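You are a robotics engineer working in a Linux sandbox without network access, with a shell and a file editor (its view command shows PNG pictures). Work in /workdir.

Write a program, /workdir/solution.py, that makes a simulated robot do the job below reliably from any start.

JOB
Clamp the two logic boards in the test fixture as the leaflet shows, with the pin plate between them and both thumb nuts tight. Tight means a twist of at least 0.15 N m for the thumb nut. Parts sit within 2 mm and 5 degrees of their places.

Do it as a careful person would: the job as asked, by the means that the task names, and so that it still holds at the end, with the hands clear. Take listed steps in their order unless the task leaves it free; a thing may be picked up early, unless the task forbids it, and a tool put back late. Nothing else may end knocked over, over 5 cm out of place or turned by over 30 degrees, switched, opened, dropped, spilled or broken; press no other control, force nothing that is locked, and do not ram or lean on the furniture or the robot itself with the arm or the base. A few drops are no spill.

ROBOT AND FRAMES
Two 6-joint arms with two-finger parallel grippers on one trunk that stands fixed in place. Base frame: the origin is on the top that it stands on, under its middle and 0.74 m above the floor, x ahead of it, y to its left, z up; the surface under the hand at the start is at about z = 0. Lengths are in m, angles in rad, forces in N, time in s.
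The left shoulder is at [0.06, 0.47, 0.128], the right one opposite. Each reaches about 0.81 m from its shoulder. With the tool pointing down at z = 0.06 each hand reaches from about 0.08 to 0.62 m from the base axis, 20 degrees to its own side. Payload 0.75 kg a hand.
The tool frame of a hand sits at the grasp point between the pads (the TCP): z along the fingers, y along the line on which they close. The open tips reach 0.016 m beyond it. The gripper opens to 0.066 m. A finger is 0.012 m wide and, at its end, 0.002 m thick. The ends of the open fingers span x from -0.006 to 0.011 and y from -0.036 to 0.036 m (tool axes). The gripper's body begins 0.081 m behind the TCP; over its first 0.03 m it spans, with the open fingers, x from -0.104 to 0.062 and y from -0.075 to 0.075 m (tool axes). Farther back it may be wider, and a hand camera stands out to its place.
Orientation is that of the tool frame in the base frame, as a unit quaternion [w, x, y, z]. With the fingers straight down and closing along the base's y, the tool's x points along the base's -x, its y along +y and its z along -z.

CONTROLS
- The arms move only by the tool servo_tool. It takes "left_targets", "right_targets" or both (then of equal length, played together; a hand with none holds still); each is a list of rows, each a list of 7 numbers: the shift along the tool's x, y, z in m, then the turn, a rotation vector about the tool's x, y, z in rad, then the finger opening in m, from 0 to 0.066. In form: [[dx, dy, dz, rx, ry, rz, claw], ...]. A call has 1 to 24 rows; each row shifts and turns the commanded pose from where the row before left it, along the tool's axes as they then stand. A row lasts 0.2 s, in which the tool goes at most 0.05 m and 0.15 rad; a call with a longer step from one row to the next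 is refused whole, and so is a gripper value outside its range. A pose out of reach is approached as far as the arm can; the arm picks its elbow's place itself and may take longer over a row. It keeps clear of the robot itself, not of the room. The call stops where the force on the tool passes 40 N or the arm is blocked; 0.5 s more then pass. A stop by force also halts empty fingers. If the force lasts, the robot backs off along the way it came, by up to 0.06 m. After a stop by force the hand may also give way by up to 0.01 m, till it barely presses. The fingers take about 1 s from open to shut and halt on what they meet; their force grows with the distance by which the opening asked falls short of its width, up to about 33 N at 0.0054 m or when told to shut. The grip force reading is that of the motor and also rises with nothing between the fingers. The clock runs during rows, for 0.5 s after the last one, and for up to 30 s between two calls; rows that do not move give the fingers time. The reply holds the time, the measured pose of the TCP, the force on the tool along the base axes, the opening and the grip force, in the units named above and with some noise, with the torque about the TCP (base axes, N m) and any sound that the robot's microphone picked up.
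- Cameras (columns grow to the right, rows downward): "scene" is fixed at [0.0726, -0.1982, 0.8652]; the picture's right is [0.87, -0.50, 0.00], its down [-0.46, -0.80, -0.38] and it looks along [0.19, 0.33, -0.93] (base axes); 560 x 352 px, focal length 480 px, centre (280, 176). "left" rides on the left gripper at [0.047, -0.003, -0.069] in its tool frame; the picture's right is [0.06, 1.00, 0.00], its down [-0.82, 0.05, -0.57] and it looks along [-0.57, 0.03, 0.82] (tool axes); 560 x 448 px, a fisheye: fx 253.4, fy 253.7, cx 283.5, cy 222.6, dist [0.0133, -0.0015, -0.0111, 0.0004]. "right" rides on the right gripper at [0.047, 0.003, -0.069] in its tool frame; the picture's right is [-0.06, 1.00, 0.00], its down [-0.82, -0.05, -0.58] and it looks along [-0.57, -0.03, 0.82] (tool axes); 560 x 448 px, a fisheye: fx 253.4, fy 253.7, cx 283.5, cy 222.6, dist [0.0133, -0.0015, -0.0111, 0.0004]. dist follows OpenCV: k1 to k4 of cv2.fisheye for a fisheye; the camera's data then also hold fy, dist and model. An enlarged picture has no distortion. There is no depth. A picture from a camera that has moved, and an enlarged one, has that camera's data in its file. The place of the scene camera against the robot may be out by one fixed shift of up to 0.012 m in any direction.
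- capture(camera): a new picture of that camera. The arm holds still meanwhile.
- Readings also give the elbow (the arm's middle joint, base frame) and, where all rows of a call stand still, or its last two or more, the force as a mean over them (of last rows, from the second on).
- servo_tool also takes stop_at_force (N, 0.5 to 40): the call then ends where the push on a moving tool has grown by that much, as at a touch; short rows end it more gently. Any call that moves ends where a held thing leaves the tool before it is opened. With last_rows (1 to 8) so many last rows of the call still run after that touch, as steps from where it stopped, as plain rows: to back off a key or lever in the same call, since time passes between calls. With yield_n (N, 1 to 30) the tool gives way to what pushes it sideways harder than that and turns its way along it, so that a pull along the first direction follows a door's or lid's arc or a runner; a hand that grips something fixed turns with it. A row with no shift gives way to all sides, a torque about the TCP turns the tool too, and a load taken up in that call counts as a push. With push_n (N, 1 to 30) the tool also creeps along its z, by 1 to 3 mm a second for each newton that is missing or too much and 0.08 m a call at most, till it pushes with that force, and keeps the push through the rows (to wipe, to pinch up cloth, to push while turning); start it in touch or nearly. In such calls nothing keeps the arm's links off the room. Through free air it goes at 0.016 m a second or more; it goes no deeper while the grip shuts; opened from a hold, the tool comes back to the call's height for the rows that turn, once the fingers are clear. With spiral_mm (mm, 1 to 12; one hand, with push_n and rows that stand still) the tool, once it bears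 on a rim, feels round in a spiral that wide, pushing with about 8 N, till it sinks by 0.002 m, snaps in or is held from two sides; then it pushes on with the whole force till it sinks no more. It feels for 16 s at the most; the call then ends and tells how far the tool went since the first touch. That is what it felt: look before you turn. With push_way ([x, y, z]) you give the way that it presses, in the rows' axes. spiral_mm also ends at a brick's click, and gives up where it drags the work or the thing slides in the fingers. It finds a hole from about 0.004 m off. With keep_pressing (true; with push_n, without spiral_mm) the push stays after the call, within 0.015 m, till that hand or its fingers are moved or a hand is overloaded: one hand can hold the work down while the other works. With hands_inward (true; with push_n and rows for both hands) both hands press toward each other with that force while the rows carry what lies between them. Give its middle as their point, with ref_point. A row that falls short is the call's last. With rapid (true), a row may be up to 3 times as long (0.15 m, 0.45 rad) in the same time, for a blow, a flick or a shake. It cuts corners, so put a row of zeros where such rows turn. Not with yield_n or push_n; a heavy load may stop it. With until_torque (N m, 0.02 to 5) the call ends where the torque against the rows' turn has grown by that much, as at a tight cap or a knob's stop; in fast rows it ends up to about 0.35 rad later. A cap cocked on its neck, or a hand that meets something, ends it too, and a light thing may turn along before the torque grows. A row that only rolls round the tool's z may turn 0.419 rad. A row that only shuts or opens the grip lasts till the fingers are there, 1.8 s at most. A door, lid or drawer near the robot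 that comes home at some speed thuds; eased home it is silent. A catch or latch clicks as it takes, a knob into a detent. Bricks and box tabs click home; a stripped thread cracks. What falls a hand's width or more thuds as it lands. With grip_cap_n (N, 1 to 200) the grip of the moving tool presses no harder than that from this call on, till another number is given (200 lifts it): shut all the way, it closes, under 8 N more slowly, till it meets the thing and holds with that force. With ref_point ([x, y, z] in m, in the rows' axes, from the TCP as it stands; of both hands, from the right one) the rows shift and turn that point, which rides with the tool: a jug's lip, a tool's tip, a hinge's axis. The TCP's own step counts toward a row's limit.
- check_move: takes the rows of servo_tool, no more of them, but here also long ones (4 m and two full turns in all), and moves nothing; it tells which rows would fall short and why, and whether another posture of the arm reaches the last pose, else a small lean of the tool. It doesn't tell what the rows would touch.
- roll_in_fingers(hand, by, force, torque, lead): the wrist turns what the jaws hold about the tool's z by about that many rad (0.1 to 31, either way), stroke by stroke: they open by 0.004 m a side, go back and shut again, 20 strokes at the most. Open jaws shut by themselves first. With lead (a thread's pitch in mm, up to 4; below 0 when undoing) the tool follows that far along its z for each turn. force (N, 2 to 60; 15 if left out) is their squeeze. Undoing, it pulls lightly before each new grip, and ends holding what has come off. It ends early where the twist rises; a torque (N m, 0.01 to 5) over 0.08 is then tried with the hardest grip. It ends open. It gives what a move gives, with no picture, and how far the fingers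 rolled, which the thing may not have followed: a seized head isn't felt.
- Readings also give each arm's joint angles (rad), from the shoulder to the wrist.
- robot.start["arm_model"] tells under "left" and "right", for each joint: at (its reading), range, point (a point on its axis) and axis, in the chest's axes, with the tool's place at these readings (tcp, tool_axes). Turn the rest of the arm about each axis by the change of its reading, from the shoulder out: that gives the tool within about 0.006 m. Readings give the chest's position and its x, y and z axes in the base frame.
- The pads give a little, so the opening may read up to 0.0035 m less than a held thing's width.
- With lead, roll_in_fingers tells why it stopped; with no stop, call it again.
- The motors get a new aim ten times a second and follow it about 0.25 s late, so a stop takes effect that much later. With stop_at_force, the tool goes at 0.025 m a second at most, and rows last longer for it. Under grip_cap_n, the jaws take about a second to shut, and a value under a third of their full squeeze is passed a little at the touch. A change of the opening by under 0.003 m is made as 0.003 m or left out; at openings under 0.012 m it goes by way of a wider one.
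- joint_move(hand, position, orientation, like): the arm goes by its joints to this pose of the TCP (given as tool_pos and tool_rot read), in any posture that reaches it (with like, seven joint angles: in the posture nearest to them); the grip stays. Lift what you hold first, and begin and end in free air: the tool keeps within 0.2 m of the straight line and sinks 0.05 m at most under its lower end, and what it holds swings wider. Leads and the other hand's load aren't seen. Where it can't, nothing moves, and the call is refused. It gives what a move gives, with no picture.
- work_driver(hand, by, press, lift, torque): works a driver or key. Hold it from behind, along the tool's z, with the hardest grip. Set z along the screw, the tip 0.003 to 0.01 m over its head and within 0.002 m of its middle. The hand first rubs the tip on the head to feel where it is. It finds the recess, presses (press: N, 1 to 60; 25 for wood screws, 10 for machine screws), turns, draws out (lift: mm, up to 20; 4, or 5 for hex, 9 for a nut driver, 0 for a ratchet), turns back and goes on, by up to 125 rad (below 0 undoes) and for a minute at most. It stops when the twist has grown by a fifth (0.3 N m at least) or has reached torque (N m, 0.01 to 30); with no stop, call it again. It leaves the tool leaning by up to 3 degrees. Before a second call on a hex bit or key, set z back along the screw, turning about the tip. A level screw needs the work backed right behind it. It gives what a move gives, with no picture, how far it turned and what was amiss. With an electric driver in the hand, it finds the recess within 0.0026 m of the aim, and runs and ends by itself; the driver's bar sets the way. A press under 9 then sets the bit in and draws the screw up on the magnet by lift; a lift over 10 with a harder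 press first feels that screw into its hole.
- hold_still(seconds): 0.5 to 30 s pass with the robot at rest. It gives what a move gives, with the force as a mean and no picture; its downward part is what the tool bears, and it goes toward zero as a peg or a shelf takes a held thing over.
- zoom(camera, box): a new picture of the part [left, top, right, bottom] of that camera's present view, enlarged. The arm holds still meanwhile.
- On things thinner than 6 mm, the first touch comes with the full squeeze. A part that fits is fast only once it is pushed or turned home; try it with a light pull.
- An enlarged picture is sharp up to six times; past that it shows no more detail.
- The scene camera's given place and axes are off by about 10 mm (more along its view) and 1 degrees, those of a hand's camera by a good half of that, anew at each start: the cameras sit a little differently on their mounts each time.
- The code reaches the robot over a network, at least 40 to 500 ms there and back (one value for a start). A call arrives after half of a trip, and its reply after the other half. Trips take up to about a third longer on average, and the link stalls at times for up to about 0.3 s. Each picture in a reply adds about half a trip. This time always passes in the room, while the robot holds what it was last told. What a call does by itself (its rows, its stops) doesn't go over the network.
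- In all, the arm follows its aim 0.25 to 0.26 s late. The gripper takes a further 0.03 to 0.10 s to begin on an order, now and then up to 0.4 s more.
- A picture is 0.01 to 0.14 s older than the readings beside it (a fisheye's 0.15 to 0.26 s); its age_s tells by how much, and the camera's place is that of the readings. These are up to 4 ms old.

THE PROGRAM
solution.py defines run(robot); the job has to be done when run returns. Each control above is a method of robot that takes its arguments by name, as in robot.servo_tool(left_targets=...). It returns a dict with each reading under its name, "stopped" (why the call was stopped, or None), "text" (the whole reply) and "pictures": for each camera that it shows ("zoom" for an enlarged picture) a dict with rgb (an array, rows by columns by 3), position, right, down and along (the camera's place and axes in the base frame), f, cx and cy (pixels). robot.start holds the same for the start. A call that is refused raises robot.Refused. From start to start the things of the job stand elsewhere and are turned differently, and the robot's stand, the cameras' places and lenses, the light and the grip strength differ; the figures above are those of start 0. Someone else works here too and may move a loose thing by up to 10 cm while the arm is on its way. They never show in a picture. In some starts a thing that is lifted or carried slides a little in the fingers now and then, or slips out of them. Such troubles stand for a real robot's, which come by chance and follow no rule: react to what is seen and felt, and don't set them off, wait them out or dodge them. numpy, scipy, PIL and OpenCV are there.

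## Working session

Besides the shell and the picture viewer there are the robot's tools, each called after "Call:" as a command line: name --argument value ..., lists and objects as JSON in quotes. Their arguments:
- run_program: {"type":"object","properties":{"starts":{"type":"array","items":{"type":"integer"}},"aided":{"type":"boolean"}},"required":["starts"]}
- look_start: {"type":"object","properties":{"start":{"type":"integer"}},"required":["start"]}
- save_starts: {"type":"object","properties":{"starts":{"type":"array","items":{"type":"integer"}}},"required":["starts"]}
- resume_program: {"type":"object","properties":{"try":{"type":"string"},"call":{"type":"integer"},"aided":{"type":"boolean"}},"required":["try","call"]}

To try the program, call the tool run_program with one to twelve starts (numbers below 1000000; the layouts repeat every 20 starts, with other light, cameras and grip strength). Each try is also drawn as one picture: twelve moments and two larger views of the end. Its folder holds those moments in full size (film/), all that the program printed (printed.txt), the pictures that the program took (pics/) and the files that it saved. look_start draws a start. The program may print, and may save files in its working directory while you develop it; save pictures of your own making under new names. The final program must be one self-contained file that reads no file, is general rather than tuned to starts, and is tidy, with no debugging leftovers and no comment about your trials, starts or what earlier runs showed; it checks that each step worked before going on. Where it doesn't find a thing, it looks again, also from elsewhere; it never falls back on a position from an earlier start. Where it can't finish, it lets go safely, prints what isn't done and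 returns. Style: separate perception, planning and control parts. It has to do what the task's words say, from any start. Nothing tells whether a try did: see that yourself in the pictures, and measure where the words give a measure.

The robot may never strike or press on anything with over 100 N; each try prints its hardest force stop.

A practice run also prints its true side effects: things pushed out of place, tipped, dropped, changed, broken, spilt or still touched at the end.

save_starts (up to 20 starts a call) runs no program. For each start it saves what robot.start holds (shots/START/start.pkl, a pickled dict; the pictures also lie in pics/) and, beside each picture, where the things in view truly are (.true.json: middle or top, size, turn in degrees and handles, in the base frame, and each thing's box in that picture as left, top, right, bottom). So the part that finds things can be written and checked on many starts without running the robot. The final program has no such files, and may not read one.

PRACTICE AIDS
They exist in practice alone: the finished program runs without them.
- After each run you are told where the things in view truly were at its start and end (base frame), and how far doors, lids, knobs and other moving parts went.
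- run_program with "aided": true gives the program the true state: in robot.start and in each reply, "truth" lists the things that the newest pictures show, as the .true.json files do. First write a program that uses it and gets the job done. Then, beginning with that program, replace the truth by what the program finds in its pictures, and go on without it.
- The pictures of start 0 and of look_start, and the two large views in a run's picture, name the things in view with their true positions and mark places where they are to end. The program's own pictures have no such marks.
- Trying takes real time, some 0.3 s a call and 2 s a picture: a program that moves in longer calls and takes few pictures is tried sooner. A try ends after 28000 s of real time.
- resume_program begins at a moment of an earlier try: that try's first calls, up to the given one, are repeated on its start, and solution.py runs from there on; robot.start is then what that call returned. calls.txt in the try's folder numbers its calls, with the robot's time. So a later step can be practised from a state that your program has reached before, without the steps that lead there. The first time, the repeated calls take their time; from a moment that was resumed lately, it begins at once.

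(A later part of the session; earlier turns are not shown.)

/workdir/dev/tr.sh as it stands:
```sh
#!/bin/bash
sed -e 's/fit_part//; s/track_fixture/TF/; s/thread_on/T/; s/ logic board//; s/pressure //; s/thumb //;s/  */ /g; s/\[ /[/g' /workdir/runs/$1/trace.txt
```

```bash
cd /workdir; ls; ls src dev; dev/tr.sh 061_start2 | head -150
```

```text
dev
pics
runs
shots
solution.py
solution_034.py
solution_043.py
solution_045.py
solution_054.py
solution_057.py
solution_060.py
src
src_034
src_040
src_043
src_045
src_050
src_053
src_054
src_057
src_060
start0
dev:
a7.py
a7b.py
a7c.py
a8.py
acq.pkl
acq_res.pkl
acq_v1.py
acq_v2.py
acqshow.py
acqstat.py
around.py
ba0.py
ba1.py
ba2.py
ba3.py
ba4.py
ba5.py
ba6.py
bands.py
barturn.py
base.py
beside.py
build.sh
core.py
dark.py
debug.py
drift.py
e1.pkl
edge.py
exp1.py
exp2.py
exp3.py
exp4.py
exp5.py
exp6.py
f0.pkl
fallen.py
far.py
firstplan.py
fixposes.pkl
fixposes2.pkl
flip.py
flipplan.py
fpstat.py
guard.py
inject.py
kin.py
kinematics.py
lagplot.py
leaf.py
lib.py
logpics.py
mark.pkl
markstat.py
mixed.py
mont.py
nutset.pkl
nutset.py
nutstat.py
nutvar.pkl
nutvar.py
nutvar2.pkl
nutvar2.py
ov.py
partposes.pkl
place.py
plot.py
recall.py
recheck.py
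refit.py
rollplan.py
runpics.py
show.py
src_028
src_v1
t1.py
t2.py
t3.py
t4.py
tfstat.py
tight.sh
toolstat.py
topple.py
tr.sh
whygrip.py

src:
00_head.py
10_perception.py
20_planning.py
30_control.py
35_bench.py
40_job.py
[3] r run/survey/vantages/travel step [-82.5 228.9 40.4] miss [0.5 0. 0.1] F [-1.2 -2.3 -2. ] p -2.0 w 66.0
 #0 pic3@5 run/run/run/run/survey:find_tool [-2.5 -2.2 6.6 -0.3 0. -0. ] n=107 share=0.99
 #1 pic4@6 run/run/run/survey:acquire_fixture [3.2 1.7 10.8 -2.7 -0.6 1.7] n=192 share=0.81
 #2 pic5@7 run/survey/identify/find_part: green [1.7 1.1 -1.9 0.6 -0.7 -0.5] n=183 share=0.81
 #3 pic5@7 run/survey/identify/find_part: green [-0.1 -0.1 -0.2 -0.3 0.1 0. ] n=224 share=1.00
 #4 pic6@8 run/survey/identify/find_part: pin plate [-0.6 0.5 1.4 0.2 -0.7 0.5] n=165 share=1.00
 #5 pic6@8 run/survey/identify/find_part: pin plate [-0. -0. 0.1 -0.3 -0.3 -0.1] n=100 share=0.59
 #6 pic7@9 run/survey/identify/find_part: blue [-0.2 0.1 1.5 -0.4 -0.2 0.3] n=214 share=0.95
 #7 pic7@9 run/survey/identify/find_part: blue [-0. 0. -0.1 -0.1 0.1 0. ] n=147 share=0.65
 #8 pic8@10 run/survey/identify/find_part: bar [-1.6 0.2 -1.2 0.2 0.5 0.1] n=203 share=1.00
 #9 pic9@11 survey/identify/find_nut/find_part: nut [-1.1 -2.8 -12.3 0.8 -0.4 0. ] n=151 share=0.90
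 #10 pic10@12 survey/identify/find_nut/find_part: nut [0.5 -2.8 -11. -5.8 -0.9 0. ] n=142 share=0.99
[13] r run/survey/travel step [-105.8 68.5 -188.7] miss [0.2 -0.2 -0.8] F [0. -0.5 1.1] p 0.0 w 66.0
 #11 pic11@14 run/run/run/survey:acquire_fixture [2. -0.3 0.1 0.2 -1.2 -1.1] n=204 share=0.93
[15] r survey/vantages/use/travel step [185.1 -298.3 149.4] miss [-0.9 0.3 -0.9] F [-1.6 -0.8 -1.4] p -2.5 w 66.0
[16] l run/survey/vantages/travel step [-81.2 -229. 40.7] miss [0.1 -0.5 -0.2] F [-2. 1.8 -1.5] p -1.5 w 66.0
 #12 pic13@18 run/run/run/run/survey:find_tool [-7.2 -3.3 -6.9 0.1 -0.1 -0.1] n=108 share=1.00
 #13 pic14@19 run/run/run/survey:acquire_fixture [-9.7 2.3 19.6 -4. -1.5 1.4] n=238 share=0.94
[20] l run/survey/travel step [-106.3 -126.3 -186.8] miss [-0.7 -1.6 -0.6] F [-1. 3.3 -1.5] p 0.0 w 66.0
 #14 pic15@21 run/run/run/survey:acquire_fixture [-6.5 0. 2.5 -0.2 1. 0.1] n=218 share=0.99
[22] l approach/travel step [-24.3 140.7 3. ] miss [0.1 -0.1 -0. ] F [0.1 -3.2 -0.1] p 1.4 w 66.0
 #15 pic16@23 approach/identify/find_part: green [-1.6 0.1 7. 0.2 -0.2 -0. ] n=224 share=1.00
 #16 pic16@23 approach/identify/find_part: green [-0. -0. 0. 0.3 -0.1 -0. ] n=181 share=0.80
[24] l approach/travel step [0.9 12.8 0. ] miss [0.3 0.1 -0. ] F [1.1 -3. 0.7] p 2.2 w 66.0
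 #17 pic17@25 approach/identify/find_part: green [0. -0.1 0.4 0.4 0.1 -0. ] n=211 share=0.94
 #18 pic17@25 approach/identify/find_part: green [-0. -0. -0. 0.2 -0.1 -0. ] n=167 share=0.74
[27] l turn_over/pick_up/reach/settle step [6.2 33.9 -54.7] miss [0.7 -0.1 0.7] F [-0.1 -1. 0.3] p 0.0 w 42.1
 #19 pic18@28 turn_over/pick_up/follow/track_part: green [2.1 8.2 1.2 -0.1 -0.6 0.7] n=224 share=1.00
 -- green in fixture [-145.2 -5.1 8.5] tilt [-0.6 -0.2] | in hand [19.8 -7.5 41.9]
[29] l turn_over/pick_up/straddle/lower step [7.7 2.5 -5.4] miss [-0.2 -0.5 1. ] F [0.1 -0.3 1.1] p 0.8 w 42.1
[30] l turn_over/pick_up/straddle/lower step [0. -0.8 -4.5] miss [0.9 -0.4 1.1] F [-0.3 1.2 0.4] p 0.1 w 42.1
[31] l turn_over/pick_up/straddle/lower step [-1.1 -0.9 -4.7] miss [1.2 -0.8 1.6] F [-0.2 1.1 0.6] p 0.3 w 42.1
[32] l turn_over/pick_up/straddle/settle step [-1.3 -0.2 -4.4] miss [1.4 -1.1 1.5] F [0.3 -0.2 1.4] p 1.1 w 42.1
[33] l turn_over/pick_up/straddle/settle step [-1.4 1.1 -1.5] miss [0.2 -0.8 0.1] F [-0.8 -0.1 0.4] p 0.1 w 42.1
[34] l turn_over/pick_up/straddle/lower step [-0.4 -0.3 -3. ] miss [0.2 -0.3 0.8] F [0.5 0.5 0.9] p 0.6 w 42.1
[35] l turn_over/pick_up/straddle/lower step [-0.3 -0.7 -3.5] miss [-0.2 -0.6 0.9] F [-0.3 -0.3 0.3] p 0.0 w 42.1
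[36] l opening (0,) -> 29.2 g 33.3 F [1.1 0.3 0.1]
[37] l turn_over/pick_up/lift step [0. 0. 15.] miss [-0.3 1.1 -1.5] F [-0.3 0.4 -2. ] p -2.3 w 29.2
[38] l turn_over/travel/rise step [0. 0. 61.4] miss [0. 1.6 -0.2] F [0.6 -1.3 -1.2] p -1.5 w 29.2
[40] l turn_over/travel step [-31.2 -2.8 5.2] miss [-0.1 0.1 -0.6] F [-0.5 0.2 -0.3] p -0.6 w 29.2
[41] TEXT ["left hand out of reach, approached as far as the arm can: row 23 (row 23: the arm can't take that pose from this posture; short by 0.004 m and 0.052 rad)", 'the left upper arm leant on something, up to 43 N', 'hardest press of base, trunk or arm so far: 43 N', 'stops so far: 1', 'stopped in row 24 (left hand): the arm was blocked (upper arm on something outside); the commanded pose is now the measured one']
[42] TEXT ['the left upper arm leant on something, up to 48 N', 'hardest press of base, trunk or arm so far: 47 N', 'stops so far: 2', 'stopped in row 3 (left hand): the arm was blocked (upper arm on something outside); the commanded pose is now the measured one']
[42] l turn_over/travel step [0.1 -0.1 -4.4] miss [-10.9 7.5 -10. ] F [0.6 -1.2 -0.9] p -1.2 w 29.2
PRINT green: the left arm fell short
[43] TEXT ['the left upper arm leant on something, up to 47 N', 'hardest press of base, trunk or arm so far: 47 N', 'stops so far: 3', 'stopped in row 3 (left hand): the arm was blocked (upper arm on something outside); the commanded pose is now the measured one']
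[43] l let_go/put_down/travel/rise step [0. 0. 10.] miss [1.9 0.6 -8.5] F [1.2 -1.4 -0.7] p -1.0 w 29.2
PRINT green: the left arm stopped in row 3 (left hand): the arm was blocked (upper arm on something outside); the commanded pose is now the measured one
[44] TEXT ['the left upper arm leant on something, up to 38 N', 'hardest press of base, trunk or arm so far: 47 N', 'stops so far: 3']
[44] l let_go/put_down/travel/rise step [0. 0. 8.5] miss [-0.9 -0.7 -6.7] F [1.1 -5.9 -5.7] p -6.0 w 29.2
[45] TEXT ['the left upper arm leant on something, up to 48 N', 'hardest press of base, trunk or arm so far: 47 N', 'stops so far: 3']
[46] TEXT ['the left upper arm leant on something, up to 6 N', 'hardest press of base, trunk or arm so far: 47 N', 'stops so far: 3']
[47] TEXT ['hardest press of base, trunk or arm so far: 47 N', 'stops so far: 3']
[47] l let_go/put_down/travel step [42. -5.1 7. ] miss [0.1 1. -0.3] F [-0.1 1.7 -0.8] p -1.1 w 29.2
[48] TEXT ['hardest press of base, trunk or arm so far: 47 N', 'stops so far: 3']
[48] l let_go/put_down/travel step [-0.1 -1. -67.6] miss [0.6 -0. 0.8] F [0.7 -0.7 1.8] p 0.0 w 29.2
[49] TEXT ['hardest press of base, trunk or arm so far: 47 N', 'stops so far: 3']
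[49] l let_go/put_down/lower step [-0.7 -1. -3.8] miss [-0.2 0.2 1.3] F [-0.4 1.9 4. ] p 2.2 w 29.2
[50] TEXT ['hardest press of base, trunk or arm so far: 47 N', 'stops so far: 3']
[50] l let_go/put_down/lower step [-0.1 -1.5 -5. ] miss [0.7 -0.4 2.8] F [-0.3 2.5 4.2] p 2.4 w 29.2
[51] TEXT ['hardest press of base, trunk or arm so far: 47 N', 'stops so far: 3']
[51] l opening (0.0392,) -> 39.3 g 0.1 F [0.2 -0.6 -0.3]
[52] TEXT ['hardest press of base, trunk or arm so far: 47 N', 'stops so far: 3']
[52] l run/run/let_go/rise step [0. 0. 72.] miss [-0.6 1.9 -1.3] F [-1.8 -1.1 -1.9] p -3.7 w 39.3
[53] TEXT ['hardest press of base, trunk or arm so far: 47 N', 'stops so far: 3']
[54] TEXT ['hardest press of base, trunk or arm so far: 47 N', 'stops so far: 3']
[54] l approach/travel step [-5.3 -35.8 1.3] miss [-0. -0.4 1. ] F [-0.3 1.2 0.8] p -1.0 w 66.0
 #20 pic19@55 approach/identify/find_either_face/find_part: green [0.7 -0.1 -1.4 0.6 0. 0.1] n=210 share=0.93
 #21 pic19@55 approach/identify/find_either_face/find_part: green [-0.1 0. -0.2 0.5 -0. -0. ] n=175 share=0.78
 #22 pic19@55 approach/identify/find_either_face/find_part: green S [1. -0.1 -2.6 0.2 0.4 0.1] n=102 share=0.75
 #23 pic19@55 approach/identify/find_either_face/find_part: green S [-0. 0. -0. 0.2 0. 0. ] n=104 share=0.76
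[56] TEXT ['hardest press of base, trunk or arm so far: 47 N', 'stops so far: 3']
[56] l approach/travel step [-8.4 2.6 -1. ] miss [0.4 0.4 -0.9] F [1.4 -2.6 -0.5] p -2.3 w 66.0
 #24 pic20@57 approach/identify/find_either_face/find_part: green [-0.1 -0.3 0.1 0.5 0.1 0. ] n=209 share=0.93
 #25 pic20@57 approach/identify/find_either_face/find_part: green [-0. -0. -0. 0.2 -0.1 -0. ] n=165 share=0.73
 #26 pic20@57 approach/identify/find_either_face/find_part: green S [0.1 -0.3 -1.1 0.2 0.5 0. ] n=102 share=0.74
 #27 pic20@57 approach/identify/find_either_face/find_part: green S [0. -0. 0. 0.1 -0. 0. ] n=103 share=0.75
[58] TEXT ['hardest press of base, trunk or arm so far: 47 N', 'stops so far: 3']
[58] l take/pick_up/reach/settle step [-0.4 0.3 -54.6] miss [-1. 0.3 -0.2] F [0.4 0.2 0.9] p 0.0 w 42.1
 #28 pic21@59 take/pick_up/follow/track_part: green [-0.4 1. -0.4 0. -0. 0.5] n=211 share=0.94
 -- green in fixture [-148.7 -12. 6.8] tilt [-0.1 -0.5] | in hand [4. 2. 32.5]
[60] TEXT ['hardest press of base, trunk or arm so far: 47 N', 'stops so far: 3']
[60] l take/pick_up/straddle/lower step [2.1 -0.1 -3.1] miss [0.2 0.3 0.1] F [-1. -0.8 1.3] p 0.4 w 42.1
[61] TEXT ['hardest press of base, trunk or arm so far: 47 N', 'stops so far: 3']
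[61] l take/pick_up/straddle/lower step [-0.2 -0.3 -3.2] miss [0.2 0.2 0.2] F [-0.6 0.2 1. ] p 0.1 w 42.1
[62] TEXT ['hardest press of base, trunk or arm so far: 47 N', 'stops so far: 3']
[62] l take/pick_up/straddle/lower step [-0.2 -0.2 -3.2] miss [0.4 -0.2 -0.2] F [0.1 -0.5 0.5] p -0.4 w 42.1
[63] TEXT ['hardest press of base, trunk or arm so far: 47 N', 'stops so far: 3']
[63] l take/pick_up/straddle/lower step [-0.4 0.1 -2.9] miss [0.4 -0.5 -0.1] F [0. -0.1 1.9] p 1.0 w 42.1
[64] TEXT ['hardest press of base, trunk or arm so far: 47 N', 'stops so far: 3']
[64] l take/pick_up/straddle/settle step [-0.3 0.5 -2.9] miss [0.1 -0.4 0. ] F [0.9 -0.7 1.3] p 0.4 w 42.1
[65] TEXT ['hardest press of base, trunk or arm so far: 47 N', 'stops so far: 3']
[65] l take/pick_up/straddle/lower step [-0.1 0.4 -3. ] miss [0.2 -0.4 1.2] F [-0.2 -0.2 1.6] p 0.7 w 42.1
[66] TEXT ['hardest press of base, trunk or arm so far: 47 N', 'stops so far: 3']
[66] l take/pick_up/straddle/lower step [-0.2 0.4 -4.2] miss [0.6 -0.8 0.1] F [0.7 -0.6 0.9] p 0.0 w 42.1
[67] TEXT ['hardest press of base, trunk or arm so far: 47 N', 'stops so far: 3']
[67] l opening (0,) -> 28.8 g 33.0 F [-0.2 0.9 0.6]
[68] TEXT ['hardest press of base, trunk or arm so far: 47 N', 'stops so far: 3']
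[68] l take/pick_up/lift step [0. 0. 15.] miss [0.2 -0.8 -1.1] F [0. -0.8 -2.3] p -3.2 w 28.8
 #29 pic22@69 take/follow/track_part: green [0. 0. 0. 1.3 0.1 0.5] n=196 share=0.97
 -- green in fixture [-147.6 -10.6 20.8] tilt [-0.1 -1.9] | in hand [4.4 0. 11.1]
[70] TEXT ['hardest press of base, trunk or arm so far: 47 N', 'stops so far: 3']
[70] l T/travel/rise step [0. 0. 63.1] miss [-0.1 -0.5 0.1] F [-0.4 -0.3 -2.1] p -3.0 w 28.8
[71] TEXT ['hardest press of base, trunk or arm so far: 47 N', 'stops so far: 3']
[71] l T/travel step [21.1 -146.2 -0.1] miss [0.2 -0.6 0.4] F [-1.2 4.4 -1.6] p -2.5 w 28.8
[72] TEXT ['hardest press of base, trunk or arm so far: 47 N', 'stops so far: 3']
[72] l T/travel step [-0.2 0.6 -21.5] miss [0.7 1.2 -2.5] F [-0.5 0. 0.2] p 0.0 w 28.8
 #30 pic23@73 sight/follow/track_part: green [-0.1 -0. 0.1 -0.2 0.1 -0. ] n=171 share=0.85
 #31 pic24@74 T/sight:TF [0.9 0.6 0.5 0.1 -0.1 0.2] n=146 share=0.99
 == green in fixture [-2. 0.3 59.9] tilt [0.3 0.4] yaw -0.2 | fixture [153.7 -20.3 10.9] -86.3 lean [0.7 -4.2 0. ] | in hand [4.4 0. 11. ]
[75] TEXT ['hardest press of base, trunk or arm so far: 47 N', 'stops so far: 3']
[75] l T/reach/settle step [-0.3 -2. -9.6] miss [0.5 0. -1.4] F [0.9 -0.8 1.7] p 0.0 w 28.8
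 #32 pic25@76 sight/follow/track_part: green [-0. 0. -0. 0. -0. -0.] n=172 share=0.85
 #33 pic26@77 T/sight:TF [0.3 -0.3 -0.2 -0. 0. 0.1] n=147 share=0.98
 == green in fixture [-0.3 0.7 49.1] tilt [-0.1 0. ] yaw 0.2 | fixture [153.5 -20.6 10.7] -86.2 lean [0.7 -4.2 0. ] | in hand [4.4 0. 11. ]
[78] TEXT ['hardest press of base, trunk or arm so far: 47 N', 'stops so far: 3']
[78] l T step [-0.7 -0.3 -5.8] miss [-0.3 0.5 -1. ] F [0.8 -1. 0.8] p -0.9 w 28.8
 #34 pic27@79 sight/follow/track_part: green [0. 0. -0.1 0. -0.1 -0. ] n=175 share=0.87
 #35 pic28@80 T/sight:TF [-0.2 0.2 -0.2 0.1 0. 0. ] n=146 share=0.97
 == green in fixture [-0.3 -0.4 42.4] tilt [0.1 0. ] yaw -0.1 | fixture [153.6 -20.4 10.6] -86.2 lean [0.6 -4.1 0. ] | in hand [4.4 0. 11. ]
[81] TEXT ['hardest press of base, trunk or arm so far: 47 N', 'stops so far: 3']
[81] l T step [0.4 -0.3 -5. ] miss [0.1 0.4 -0.3] F [-0.6 -0.1 1.8] p 0.1 w 28.8
 #36 pic29@82 sight/follow/track_part: green [-0. -0. 0. 0. 0. 0.] n=164 share=0.81
 #37 pic30@83 T/sight:TF [-0.1 -0.2 -0. -0.1 0. 0. ] n=133 share=0.96
 == green in fixture [-0.4 0.3 37.2] tilt [0.2 -0.2] yaw -0.1 | fixture [153.4 -20.3 10.5] -86.2 lean [0.6 -4.1 0. ] | in hand [4.4 0. 11. ]
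[84] TEXT ['hardest press of base, trunk or arm so far: 47 N', 'stops so far: 3']
[84] l T step [-0.2 -0.3 -5. ] miss [0.4 0.2 -1.8] F [0.1 -0.5 0.6] p -1.1 w 28.8
 #38 pic31@85 sight/follow/track_part: green [-0. -0. 0. 0. 0. -0.] n=171 share=0.85
 #39 pic32@86 T/sight:TF [0.1 0.4 0.9 0. 0. 0.1] n=123 share=0.98
 == green in fixture [-0.4 0.1 29.5] tilt [0.2 -0.2] yaw -0.1 | fixture [153.8 -20.4 11.4] -86.1 lean [0.6 -4.1 0. ] | in hand [4.4 0. 11. ]
[87] TEXT ['hardest press of base, trunk or arm so far: 47 N', 'stops so far: 3']
[87] l opening (0.041999999999999996,) -> 41.9 g 0.2 F [-0.1 0.6 0.2]
[88] TEXT ['hardest press of base, trunk or arm so far: 47 N', 'stops so far: 3']
[88] l draw_back/lift step [0. 0. 25.] miss [0.1 -1.1 -0.6] F [0.3 -1.1 -1.3] p -3.0 w 41.9
[89] TEXT ['hardest press of base, trunk or arm so far: 47 N', 'stops so far: 3']
[89] l opening (0.066,) -> 65.8 g 0.0 F [0.1 0.2 -0.1]
 #40 pic33@90 sight/follow/track_part: green [-0.7 -0.4 -1.2 -0.2 -0. -0.4] n=211 share=0.94
 #41 pic34@91 sight:TF [-0.4 -0.5 -1.1 -0.1 0. -0.2] n=213 share=1.00
 == green in fixture [-0.3 0. 27.9] tilt [-0. 0.1] yaw -0.2 | fixture [153.4 -20. 10.3] -86.3 lean [0.6 -4.2 0. ] | in hand [5.2 -0.7 37.3]
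[92] TEXT ['hardest press of base, trunk or arm so far: 47 N', 'stops so far: 3']
[92] l run/run/let_go/rise step [0. 0. 29.8] miss [0.1 -1.3 -1.5] F [-0.5 -1. -1.2] p -2.9 w 65.8
[93] TEXT ['hardest press of base, trunk or arm so far: 47 N', 'stops so far: 3']
[93] l approach/use/travel step [185.2 356.2 146.2] miss [-0.7 -1.2 -0.8] F [-1.7 0.7 -1. ] p -2.7 w 65.8
[94] TEXT ['hardest press of base, trunk or arm so far: 47 N', 'stops so far: 3']
[95] TEXT ['hardest press of base, trunk or arm so far: 47 N', 'stops so far: 3']
[95] r approach/travel step [-214.7 151.5 -147.8] miss [0.5 0.2 0.7] F [-0.4 -1.8 0.6] p 0.0 w 66.0
 #42 pic35@96 approach/identify/find_part: pin plate [0.4 -0.1 0.7 0.2 -0.1 0. ] n=187 share=0.99
 #43 pic35@96 approach/identify/find_part: pin plate [-0. -0. -0. -0. 0.1 -0. ] n=114 share=0.61
[97] TEXT ['hardest press of base, trunk or arm so far: 47 N', 'stops so far: 3']
[98] TEXT ['hardest press of base, trunk or arm so far: 47 N', 'stops so far: 3']
[98] r turn_over/pick_up/reach/settle step [12.3 -30.7 -55.9] miss [0.8 1.4 0.5] F [0.8 0.9 0.7] p 0.0 w 49.9
```

```bash
cd /workdir; diff -ru src_060 src
```

```text
diff -ru src_060/10_perception.py src/10_perception.py
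--- src_060/10_perception.py	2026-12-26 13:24:47.978698716 +0000
+++ src/10_perception.py	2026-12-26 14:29:58.769431779 +0000
@@ -350,6 +350,17 @@
     return [(edge @ lying[:3, :3].T + np.outer((1, 0, 0), lying[:3, 3]), *look) for edge, *look in groups]
 
 
+def upturned(part, foot):
+    """A board or plate on its face, known by its outline (from this height up) and its mirrored holes."""
+    (length, width, height), colour = np.divide(part.size, MM), np.array(TINTS[part.tint]) + 0.3 * GREY
+
+    def shape(eye):
+        holes = np.vstack([inner_rim(circle(x, -y, height - 0.2, 1.85, 40), eye) for x, y in PINS])
+        return [(outline(rectangle(-length / 2, length / 2, width / 2, height - 0.2), eye, foot), colour, 1),
+                (holes, colour, -1)]
+    return replace(part, shape=shape, seat=0.0, grip_height=-1 * MM, fallen=True)
+
+
 @dataclass(frozen=True)
 class Part:
     name: str
@@ -378,6 +389,7 @@
            (26 * MM, 26 * MM, 16 * MM), 0, BAR_TOP, STUD_TOP, BAR_TOP, 3.5 * MM, rough=0.3 * MM)
 UPTURNED_NUT = replace(NUT, shape=upturned_nut_shape, seat=0.0, fallen=True)
 NUT_ON_EDGE = replace(UPTURNED_NUT, shape=nut_on_edge_shape, size=(26 * MM,) * 3, turns=1, grip_height=6 * MM)
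+UPTURNED = {GREEN: upturned(GREEN, 1.2), PLATE: upturned(PLATE, 0.2), BLUE: upturned(BLUE, 1.2)}
 BLOCK = Part("fixture's block", 'beige', None, (62 * MM, 24 * MM, 28 * MM), 2, 0, 0, 0, 0)
 
 
@@ -507,6 +519,12 @@
     return fit if fit.holds() else None
 
 
+def find_either_face(view, part, guess):
+    """A board or plate near a level guess: the part that stands for the way up that it lies, and its fit or None."""
+    fit, other = find_part(view, part, guess), find_part(view, UPTURNED[part], guess)
+    return (UPTURNED[part], other) if other and other.share > 0.8 and other.beats(fit) else (part, fit)
+
+
 def shows_mark(view, frame):
     """Whether the dark line on a nut's top is seen."""
     rings = np.array([circle(0, 0, 16, radius, 360)[:, 0] for radius in range(5, 11)])
diff -ru src_060/20_planning.py src/20_planning.py
--- src_060/20_planning.py	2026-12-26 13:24:47.978633646 +0000
+++ src/20_planning.py	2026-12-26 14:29:58.770133230 +0000
@@ -6,6 +6,10 @@
     """A step did not work out."""
 
 
+class PartLost(Trouble):
+    """A look round from every side has not shown a part."""
+
+
 class FixtureLost(Trouble):
     """The fixture is not where it was."""
 
@@ -369,11 +373,14 @@
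 
 
 # --------------------------------------------------------------------------------------
-# Detours for a nut: rolling it back onto its collar, or passing it to the other hand
+# Detours: turning a fallen part right way up, or passing a nut to the other hand
 # --------------------------------------------------------------------------------------
 
 HANDOVER = flat(y=-75 * MM)     # a place that both hands reach, in the fixture's frame
 GRIP_PITCH, RELEASE_PITCH = 30 * DEG, -45 * DEG     # as far as the gripper's body lets it lean over the bench
+FLIP_PITCH, FLIP_TURN = 20 * DEG, 102 * DEG         # the lean in which a flat part is gripped, and the turn from there
+# The tool's pose from which it then tips over its end, in the frame of the place where it lands.
+TIPPING = flat(x=-27 * MM, z=73 * MM) @ grip_pose(UPTURNED[PLATE], 0, FLIP_PITCH - FLIP_TURN)
 FIXTURE_TOPS = np.vstack([rectangle(-66, 66, 40, 20, 5), rectangle(-65, 65, 19, 50, 5)]
                          + [circle(x, 0, 66, 13) for x in (-STUD_X, STUD_X)])[:, 0] * MM
 
@@ -389,12 +396,17 @@
     return max(into_fixture, into_leaflet, into_trunk(tool))
 
 
-def clearing(hand, things):
-    """A free place beside the fixture, in its frame, at which the gripper can lean both ways."""
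+def before_tipping(tool):
+    """The tool's pose in which a flat part is still carried level, over the one in which it is let go."""
+    return raised(tool @ pose(rotation([0, FLIP_TURN, 0])), 22 * MM)
+
+
+def clearing(hand, things, stances, length=0.0):
+    """A free place of some length beside the fixture, in its frame, at which the tool can take these poses."""
     def cost(place):
         frame = hand.fixture @ place
-        tools = [frame @ grip_pose(NUT_ON_EDGE, 0, pitch) for pitch in (GRIP_PITCH, RELEASE_PITCH)]
-        lacks = [shortfall(frame, [0], [0], 35 * MM, hand.fixture, things)]
+        tools = [frame @ stance for stance in stances]
+        lacks = [shortfall(frame, np.linspace(-length, length, 3) / 2, [0], 35 * MM, hand.fixture, things)]
         lacks += [cramping(tool, hand.fixture) for tool in tools]
         return sum(lacks) / (10 * MM) + strain(hand, tools + [raised(tool, TRAVEL_HEIGHT) for tool in tools])
 
@@ -410,8 +422,14 @@
         goal = HANDOVER @ flat(yaw=yaw_of(thing.frame) - yaw_of(hand.fixture))
         for lean, yaw in product(np.array([0, 12, 24]) * DEG, yaws):
             yield grip_pose(part, yaw, -lean), goal, 20 + 3 * lean
+    elif part in UPTURNED.values():
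+        place = clearing(hand, things, [before_tipping(TIPPING), TIPPING], part.size[0])
+        for yaw in (0, np.pi):
+            grip = flat(yaw=yaw) @ flat(x=-22 * MM) @ grip_pose(part, 0, FLIP_PITCH)
+            cramp = cramping(gripped_as(part, thing.frame) @ grip, hand.fixture)
+            yield grip, place @ TIPPING @ inverse(grip), 20 + max(cramp, 0) / MM
     elif part.fallen:
-        place = clearing(hand, things)
+        place = clearing(hand, things, [grip_pose(NUT_ON_EDGE, 0, pitch) for pitch in (GRIP_PITCH, RELEASE_PITCH)])
         for less, yaw in product(np.array([0, 10, 20, 30, 50, 65]) * DEG, yaws):
             grip = grip_pose(part, yaw, GRIP_PITCH - less)
             goal = place @ grip_pose(part, 0, RELEASE_PITCH) @ inverse(grip)
diff -ru src_060/35_bench.py src/35_bench.py
--- src_060/35_bench.py	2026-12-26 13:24:47.978684816 +0000
+++ src/35_bench.py	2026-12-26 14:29:58.769872779 +0000
@@ -35,7 +35,7 @@
 
     def note_pad(self, thing):
         """Remembers the pad that a flat part leaves behind."""
-        if thing.part.name != NUT.name:
+        if thing.part.turns and not thing.part.fallen:
             self.pads.setdefault(thing.part, inverse(self.active.fixture) @ thing.frame)
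 
     def obstacles(self):
@@ -70,7 +70,7 @@
                     if self.lying(part):
                         break
         if not self.lying(part):
-            raise Trouble(f'the {part.name} is nowhere to be seen')
+            raise PartLost(f'the {part.name} is nowhere to be seen')
 
     def search_fixture(self, hand):
         """Finds the fixture anew, and passes on to the other hand how it has moved."""
@@ -147,12 +147,14 @@
         front = hand.fixture[0, 3] + WORK_DEPTH
         if part is NUT and guess[0, 3] < front + 40 * MM:
             part, fit = find_nut(view, level)
+        elif part in UPTURNED and part in self.pads:
+            part, fit = find_either_face(view, part, level)
         else:
             fit = find_part(view, part, level)
         if fit is not None:
             frame = facing(part, hand.camera @ fit.frame, guess)
             if frame[0, 3] > front:
-                share, height, tilt = 0.85, 12 * MM, 10 * DEG
+                share, height, tilt = 0.85, 12 * MM, 25 * DEG
             else:
                 share, height, tilt = 0.65, (80 if apart(frame, hand.fixture) < 100 * MM else 32) * MM, 60 * DEG
             if fit.share > share and -25 * MM < frame[2, 3] - hand.ground < height and tilt_of(frame) < tilt:
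diff -ru src_060/40_job.py src/40_job.py
--- src_060/40_job.py	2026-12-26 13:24:47.978668826 +0000
+++ src/40_job.py	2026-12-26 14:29:58.770391670 +0000
@@ -3,6 +3,7 @@
 # ======================================================================================
 
 ATTEMPTS = 12
+SEARCHES = 3
 TOUCH = 3.0             # N
 PITCH = 1.0 * MM
 THREAD_START = STUD_TOP - 3.3 * MM
@@ -38,7 +39,7 @@
 
     def persist(self, part):
         """Does one step of the leaflet, starting it afresh whenever something goes wrong."""
-        self.tried, self.shoves, self.home, fixture_lost = [], [], None, False
+        self.tried, self.shoves, self.home, fixture_lost, searches = [], [], None, False, 0
         for _ in range(ATTEMPTS):
             try:
                 self.let_go()
@@ -49,6 +50,9 @@
             except Trouble as trouble:
                 print(f'{part.name}: {trouble}')
                 fixture_lost |= isinstance(trouble, FixtureLost)
+                searches += isinstance(trouble, PartLost)
+                if searches == SEARCHES:
+                    raise
         raise Trouble(f'the {part.name} would not go on')
 
     def clear_hands(self):
@@ -212,8 +216,21 @@
         hand.set_opening(clear_opening(part))
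         hand.lift(25 * MM)
 
+    def turn_over(self, plan):
+        """Stands a flat part on end, a little past upright, and lets it tip onto its proper face."""
+        self.pick_up(plan)
+        hand, tool = plan.hand, plan.hand.fixture @ plan.goal @ plan.grip
+        hand.travel(before_tipping(tool))
+        hand.travel(tool)
+        self.held = None
+        hand.set_opening(FULL_OPENING)
+        hand.travel(before_tipping(tool))
+
     def mount_part(self, part):
         plan = self.approach(part, [flat()])
+        if plan.is_detour():
+            self.turn_over(plan)
+            raise Trouble('it had fallen on its face')
         hand, seat = plan.hand, raised(plan.goal, part.seat)
         if is_seated(part, plan.from_goal(plan.thing.frame)):
             self.bench.loose.remove(plan.thing)
```

```bash
cd /workdir; dev/tr.sh 061_start15 | grep -v "TEXT \['hardest" | grep -v '^ #' | grep -n -B6 -A6 -E "TEXT|PRINT" | cut -c1-330 | head -120; cat dev/flipplan.py; cat dev/flip.py
```

```text
20-[40] l turn_over/travel step [-22.4 9.6 6.2] miss [0.1 1.1 0.1] F [0.3 1.1 -0.2] p -1.0 w 29.3
21-[42] l turn_over/travel step [-0.1 -1.1 -5.1] miss [-0.5 -1.3 -0.8] F [-0.4 -0.7 1.1] p 0.0 w 29.3
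22-[43] l turn_over/travel step [0.5 1.3 -16.2] miss [-0.3 0. -0.9] F [-0.4 -0.8 0.5] p 0.0 w 29.3
23-[44] l opening (0.066,) -> 66.0 g 0.1 F [0.1 0.1 -0.8]
24-[45] l turn_over/travel/rise step [0. 0. 18.3] miss [-0.1 -0.1 -1.3] F [0.2 0.1 -2.2] p -2.7 w 66.0
25-[47] l turn_over/travel step [0.6 -0.4 6.3] miss [-0.2 0.5 -0.3] F [0.9 -1.6 -0.7] p -1.2 w 66.0
26:PRINT green: INJECTED flip
27-[48] l approach/search/vantages/travel step [89. -167.7 184.1] miss [0. 0.3 -1.1] F [-1.7 3.1 -3.9] p -4.4 w 66.0
28-[51] l approach/travel step [-102.7 162. -187.7] miss [0.2 -1.7 -1.1] F [1.9 -1.3 0.3] p 0.0 w 66.0
29-[53] l approach/travel step [12.3 8.7 1.1] miss [0.5 0.3 -0.1] F [-0.7 0.8 -1.1] p -1.4 w 66.0
30-[55] l turn_over/pick_up/reach/settle step [0.4 -1.6 -57.7] miss [-0.7 -0.5 -0.5] F [0. -0.4 1.5] p 0.0 w 42.0
31- -- green in fixture [-204.9 -45.4 1.1] tilt [0.8 -0.7] | in hand [16.4 0.2 43.9]
32-[57] l turn_over/pick_up/straddle/lower step [6.5 -2.3 -6. ] miss [0.4 -0.9 -0.1] F [-1.9 1.1 0.6] p -0.9 w 42.0
--
43-[68] l turn_over/travel step [-3.4 -2.7 5.3] miss [0.3 0. 0.1] F [1.8 -2. -0.4] p -1.9 w 29.3
44-[70] l turn_over/travel step [-0.3 -0. -5.1] miss [-0.7 -0.5 0.1] F [-0.8 -0.7 0.7] p 0.0 w 29.3
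45-[71] l turn_over/travel step [0.7 0.5 -17.1] miss [0.1 0.4 0.4] F [-0.8 -0.2 0.7] p 0.0 w 29.3
46-[72] l opening (0.066,) -> 66.0 g 0.1 F [0.8 0.4 -0.1]
47-[73] l turn_over/travel/rise step [0. 0. 17.4] miss [-0.3 -0.1 -1. ] F [-0.4 -0.2 -2. ] p -2.7 w 66.0
48-[75] l turn_over/travel step [0.3 -0.3 6. ] miss [0.5 1. 0.5] F [1.9 -2. -0.5] p -1.2 w 66.0
49:PRINT green: it had fallen on its face
50-[76] l approach/search/vantages/travel step [88.3 -168.2 183.3] miss [-0.8 -0.4 -0.7] F [-2. 3.7 -1.7] p -2.4 w 66.0
51-[79] l approach/travel step [-122.2 174. -188.1] miss [0.3 -0. 0.5] F [0.9 -2.3 0.8] p 0.0 w 66.0
52-[81] l approach/travel step [10.4 8.9 -0.5] miss [-1. 0.4 0.4] F [1. -1.8 -0.1] p -0.9 w 66.0
53-[83] l take/pick_up/reach/settle step [1.8 -1.4 -55.9] miss [0.6 0.7 0.5] F [0.8 -0.6 1.6] p 0.0 w 42.0
54- -- green in fixture [-208.6 -41.3 -0.4] tilt [-0.7 -0.2] | in hand [3.8 0.4 40.3]
55-[85] l take/pick_up/straddle/lower step [0.1 0.4 -3.4] miss [0. 0. 0.6] F [0.5 -0.1 0.6] p -1.0 w 42.0
--
58-[88] l take/pick_up/straddle/lower step [0.2 0.2 -3.1] miss [-0.3 0.3 -0. ] F [-1.3 -1. 1.1] p -0.5 w 42.0
59-[89] l take/pick_up/straddle/lower step [0.3 -0.4 -3.3] miss [0.1 -0.1 0.6] F [0.4 -1.7 2.1] p 0.5 w 42.0
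60-[90] l take/pick_up/straddle/lower step [-0.1 0.1 -4. ] miss [-0.1 0.8 -0.6] F [-0.4 -0.6 1.3] p -0.3 w 42.0
61-[91] l take/pick_up/straddle/settle step [0.2 -0.9 -2.4] miss [0. 0.5 0.1] F [0.5 -1.2 1.1] p -0.5 w 42.0
62-[92] l take/pick_up/straddle/lower step [-0. -0.5 -3.1] miss [0. 0.3 1.5] F [-0.9 2.2 14.4] p 12.8 w 42.1
63-[93] l opening (0.033,) -> 34.0 g 2.4 F [0.6 6.3 7.1]
64:[94] TEXT ['stops so far: 1, the hardest at 40 N', 'stopped in row 4 (left hand): the force on the tool passed its limit at 40 N (the readings are from after the stop); the commanded pose is now the measured one']
65-[94] l take/pick_up/straddle/lower step [-1.8 -3.9 -4.3] miss [1.8 3.7 4.2] F [-1.2 2. 9.2] p 7.6 w 33.8
66:PRINT green: the left arm stopped in row 4 (left hand): the force on the tool passed its limit at 40 N (the readings are from after the stop); the commanded pose is now the measured one
67:[95] TEXT ['stops so far: 1, the hardest at 40 N']
68-[95] l run/run/let_go/rise step [0. 0. 80.] miss [-0.2 -1.2 1.4] F [-1.4 -0.3 -1.1] p -2.7 w 33.1
69:[96] TEXT ['stops so far: 1, the hardest at 40 N']
70:[97] TEXT ['stops so far: 1, the hardest at 40 N']
71-[97] l approach/search/vantages/travel step [109.3 -184.7 187. ] miss [-0.2 -1.1 -1.1] F [-1.5 2.7 -2.6] p -4.2 w 66.0
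72:[100] TEXT ['stops so far: 1, the hardest at 40 N']
73-[100] l approach/travel step [-122.9 178.2 -187.7] miss [-1. 0.7 0.7] F [0.8 -1.3 0.3] p 0.0 w 66.0
74:[102] TEXT ['stops so far: 1, the hardest at 40 N']
75-[102] l approach/travel step [12.7 6.6 -0.7] miss [-0.8 -0.3 0.4] F [0.4 -0.1 0.9] p 0.6 w 66.0
76:[104] TEXT ['stops so far: 1, the hardest at 40 N']
77-[104] l take/pick_up/reach/settle step [1.8 -0.8 -55.9] miss [0.3 -0.1 0.3] F [0.5 -1.1 1.2] p 0.0 w 42.0
78- -- green in fixture [-210.2 -40.4 -0.5] tilt [-0.7 -0.2] | in hand [4.2 1.1 40.2]
79:[106] TEXT ['stops so far: 1, the hardest at 40 N']
80-[106] l take/pick_up/straddle/lower step [-0. 1. -3.4] miss [-0.1 0.1 -0.1] F [-0.1 -0.8 1. ] p -0.2 w 42.0
81:[107] TEXT ['stops so far: 1, the hardest at 40 N']
82-[107] l take/pick_up/straddle/lower step [0.1 -0.1 -3.2] miss [0.2 -0.1 -0.7] F [-0.2 -0.2 1.1] p -0.1 w 42.0
83:[108] TEXT ['stops so far: 1, the hardest at 40 N']
84-[108] l take/pick_up/straddle/lower step [-0.2 0.1 -2.7] miss [0.1 0.1 -0.3] F [0.5 -0.7 2. ] p 0.8 w 42.0
85:[109] TEXT ['stops so far: 1, the hardest at 40 N']
86-[109] l take/pick_up/straddle/lower step [-0.1 -0.2 -3. ] miss [-0. 0.7 0.3] F [0.5 0. 1.7] p 0.5 w 42.0
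87:[110] TEXT ['stops so far: 1, the hardest at 40 N']
88-[110] l take/pick_up/straddle/lower step [0.1 -0.7 -3.7] miss [0.4 0.3 -0.2] F [-0.1 -0.3 1.8] p 0.6 w 42.0
89:[111] TEXT ['stops so far: 1, the hardest at 40 N']
90-[111] l take/pick_up/straddle/lower step [-0.4 -0.4 -3.1] miss [0.4 0.7 -0.2] F [-0.5 0.2 0.5] p -0.7 w 42.0
91:[112] TEXT ['stops so far: 1, the hardest at 40 N']
92-[112] l take/pick_up/straddle/settle step [-0.4 -0.7 -2.8] miss [0.3 0.3 -0.1] F [-0.4 0. 1.3] p 0.1 w 42.0
93:[113] TEXT ['stops so far: 1, the hardest at 40 N']
94-[113] l take/pick_up/straddle/lower step [-0.3 -0.3 -3. ] miss [0.2 0. 1.6] F [-0.8 3.7 18.7] p 17.5 w 42.5
95:[114] TEXT ['stops so far: 1, the hardest at 40 N']
96-[114] l opening (0.033,) -> 34.3 g 3.1 F [0.6 4.2 8.1]
97:[115] TEXT ['stops so far: 1, the hardest at 40 N']
98-[115] l take/pick_up/straddle/lower step [-1.9 -3.3 -4.4] miss [1.8 3. 4.2] F [-2.4 13. 34.7] p 33.5 w 35.0
99:[116] TEXT ['stops so far: 2, the hardest at 46 N', 'stopped in row 2 (left hand): the force on the tool passed its limit at 46 N (the readings are from after the stop); the commanded pose is now the measured one']
100:PRINT green: the left arm stopped in row 2 (left hand): the force on the tool passed its limit at 46 N (the readings are from after the stop); the commanded pose is now the measured one
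101:[117] TEXT ['stops so far: 2, the hardest at 46 N']
102-[117] l opening (0.044000000000000004,) -> 44.2 g 0.1 F [1.2 -0.8 -0.9]
103:[118] TEXT ['stops so far: 2, the hardest at 46 N']
104-[118] l run/run/let_go/rise step [0. 0. 79.] miss [-0.1 0.3 1.1] F [0.1 -0.9 -2.3] p -3.5 w 44.2
105:[119] TEXT ['stops so far: 2, the hardest at 46 N']
106:[120] TEXT ['stops so far: 2, the hardest at 46 N']
107-[120] l approach/search/vantages/travel step [108.1 -186.7 187.5] miss [0.8 -0.2 -1.6] F [-1.2 2.9 -3. ] p -4.2 w 66.0
108:[123] TEXT ['stops so far: 2, the hardest at 46 N']
109:[124] TEXT ['stops so far: 2, the hardest at 46 N']
110-[124] l approach/travel step [-129.3 182.7 -187.2] miss [-0.5 -0.2 0.4] F [1.6 -1.8 1.3] p 0.0 w 66.0
111:[126] TEXT ['stops so far: 2, the hardest at 46 N']
112-[126] l approach/travel step [13.6 7.5 -0.4] miss [1. 1.7 -0.2] F [1.2 -1.6 0.3] p -1.0 w 66.0
113:[128] TEXT ['stops so far: 2, the hardest at 46 N']
114-[128] l take/pick_up/reach/settle step [0.4 -2.7 -55.3] miss [0.4 0.2 -0.2] F [-0.6 -0.5 2.2] p 0.0 w 42.0
115- -- green in fixture [-212.1 -37.2 -1.1] tilt [-0.5 0.2] | in hand [3.4 -0.5 40.3]
116:[130] TEXT ['stops so far: 2, the hardest at 46 N']
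117-[130] l take/pick_up/straddle/lower step [-0.3 0.3 -3.4] miss [0.5 -0.1 0.2] F [-0.1 -0.3 0.9] p -1.3 w 42.0
118:[131] TEXT ['stops so far: 2, the hardest at 46 N']
119-[131] l take/pick_up/straddle/lower step [-0.5 0.1 -3.5] miss [0.6 -0.3 0.6] F [0.8 0.2 0.8] p -1.4 w 42.0
120:[132] TEXT ['stops so far: 2, the hardest at 46 N']
121-[132] l take/pick_up/straddle/lower step [-0.6 0.3 -4. ] miss [0.4 -0.1 0.1] F [0.6 0.2 1.8] p -0.4 w 42.0
122:[133] TEXT ['stops so far: 2, the hardest at 46 N']
123-[133] l take/pick_up/straddle/lower step [-0.4 0.1 -3.5] miss [0.3 0.2 0.5] F [0.9 -0.3 1.6] p -0.6 w 42.0
124:[134] TEXT ['stops so far: 2, the hardest at 46 N']
125-[134] l take/pick_up/straddle/lower step [-0.3 -0.3 -3.9] miss [0.2 0.1 -0.1] F [0.9 -1.3 1. ] p -1.2 w 42.0
126:[135] TEXT ['stops so far: 2, the hardest at 46 N']
127-[135] l take/pick_up/straddle/lower step [-0.2 -0.1 -3.2] miss [0.4 -0.4 0.2] F [0.1 0.5 1.6] p -0.6 w 42.0
128:[136] TEXT ['stops so far: 2, the hardest at 46 N']
129-[136] l take/pick_up/straddle/settle step [-0.4 0.4 -3.2] miss [0.2 0. 0.5] F [-0.2 -0.5 1.7] p -0.5 w 42.0
130:[137] TEXT ['stops so far: 2, the hardest at 46 N']
131-[137] l take/pick_up/straddle/lower step [-0.2 -0.1 -3.3] miss [0.1 -0.1 1.9] F [-2. 3.4 15.3] p 13.1 w 42.2
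132:[138] TEXT ['stops so far: 2, the hardest at 46 N']
133-[138] l opening (0.033,) -> 33.5 g 0.2 F [0.9 -0.2 2.4]
134:[139] TEXT ['stops so far: 2, the hardest at 46 N']
135-[139] l take/pick_up/straddle/lower step [-0.7 -0.4 -5.2] miss [0.4 -0.1 5.2] F [-3.3 10.5 32.3] p 30.1 w 34.3
136:[140] TEXT ['stops so far: 3, the hardest at 51 N', 'stopped in row 2 (left hand): the force on the tool passed its limit at 51 N (the readings are from after the stop); the commanded pose is now the measured one']
137:PRINT green: the left arm stopped in row 2 (left hand): the force on the tool passed its limit at 51 N (the readings are from after the stop); the commanded pose is now the measured one
138:[141] TEXT ['stops so far: 3, the hardest at 51 N']
139-[141] l opening (0.0411,) -> 40.7 g 0.2 F [-0.6 0.3 0.4]
140:[142] TEXT ['stops so far: 3, the hardest at 51 N']
141-[142] l run/run/let_go/rise step [0. 0. 79.5] miss [0. -0.3 2.1] F [0. -0.9 -2.3] p -4.5 w 40.7
142:[143] TEXT ['stops so far: 3, the hardest at 51 N']
143:[144] TEXT ['stops so far: 3, the hardest at 51 N']
144:[145] TEXT ['stops so far: 3, the hardest at 51 N']
145-[145] l approach/search/vantages/travel step [112.9 -189.5 186.5] miss [0. -1. -0.7] F [-2.6 3.2 -1.9] p -4.1 w 65.8
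146:[148] TEXT ['stops so far: 3, the hardest at 51 N']
147-[148] l approach/travel step [-119.2 180.7 -188.1] miss [0.3 -1.1 0.4] F [0.5 -2. 1. ] p 0.0 w 65.8
148:[150] TEXT ['stops so far: 3, the hardest at 51 N']
149-[150] l approach/travel step [12.4 7.2 -0.4] miss [-0.5 0.6 0.1] F [-1.3 -0.1 0.7] p -0.3 w 65.8
from lib import *
from dark import load
R='/workdir/runs/060_start110008/pics/'
gain=colour_gain(load(R,0,'right')['rgb']);ims=[]
for k in range(107,130):
    if not os.path.exists(f'{R}{k:03d}_zoom.png'): continue
    v=View(load(R,k),gain);ray=v.given[:3,:3]@np.r_[(v.size/2-v.centre)/v.focal,1];p=v.given[:3,3]+ray*(0.01-v.given[2,3])/ray[2]
    if np.hypot(p[0]-.161,p[1]+.089)>.04: continue
    part,f=find_either_face(v,PLATE,inverse(v.given)@flat(p[0],p[1],.008))
    print(k,part.fallen,f and (f.share,(v.given@f.frame)[:3,3]*1e3))
st=pickle.load(open(sorted(glob.glob('/workdir/shots/*/start.pkl'))[0],'rb'))
class Rb: start=st;Refused=Exception
for side in ('right','left'):
  h=Hand(Rb,side)
  for fx,fy in ((.155,.025),(.155,-.025),(.205,.075),(.205,-.025),(.255,.025),(.305,.025)):
    h.fixture=flat(fx,fy,.006,-np.pi/2)
    pl=h.fixture@clearing(h,[],[before_tipping(TIPPING),TIPPING],.076);T=pl@TIPPING
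    q=h.chain.solve(T,margin=.12)
    print(side,fx,fy,pl[:2,3],round(yaw_of(pl)/DEG),'shoulder at',round(np.arctan2(*(h.chain.shoulder-pl[:3,3])[1::-1])/DEG),q,'cramp',round(cramping(T,h.fixture)*1e3),'low',round(transform(T,GRIPPER_BODY)[:,2].min()*1e3),h.chain.solve(before_tipping(T)))
# ---- development: first turns each flat part onto its face ----
_DONE=[]
_mount_part=Job.mount_part
def _mount_part2(s,part):
    if part is BAR: raise _Enough
    if part in _DONE: return _mount_part(s,part)
    plan=s.approach(part,[flat()]);thing=plan.thing
    fake=choose_plan([plan.hand],[Thing(UPTURNED[part],thing.frame)],[],[t for t in s.bench.obstacles() if t is not thing],[])
    fake.thing=thing;s.tried=[fake];_DONE.append(part)
    s.turn_over(fake);s.tried=[]
    raise Trouble('INJECTED flip')
Job.mount_part=_mount_part2
_MOST_PICS=170
```

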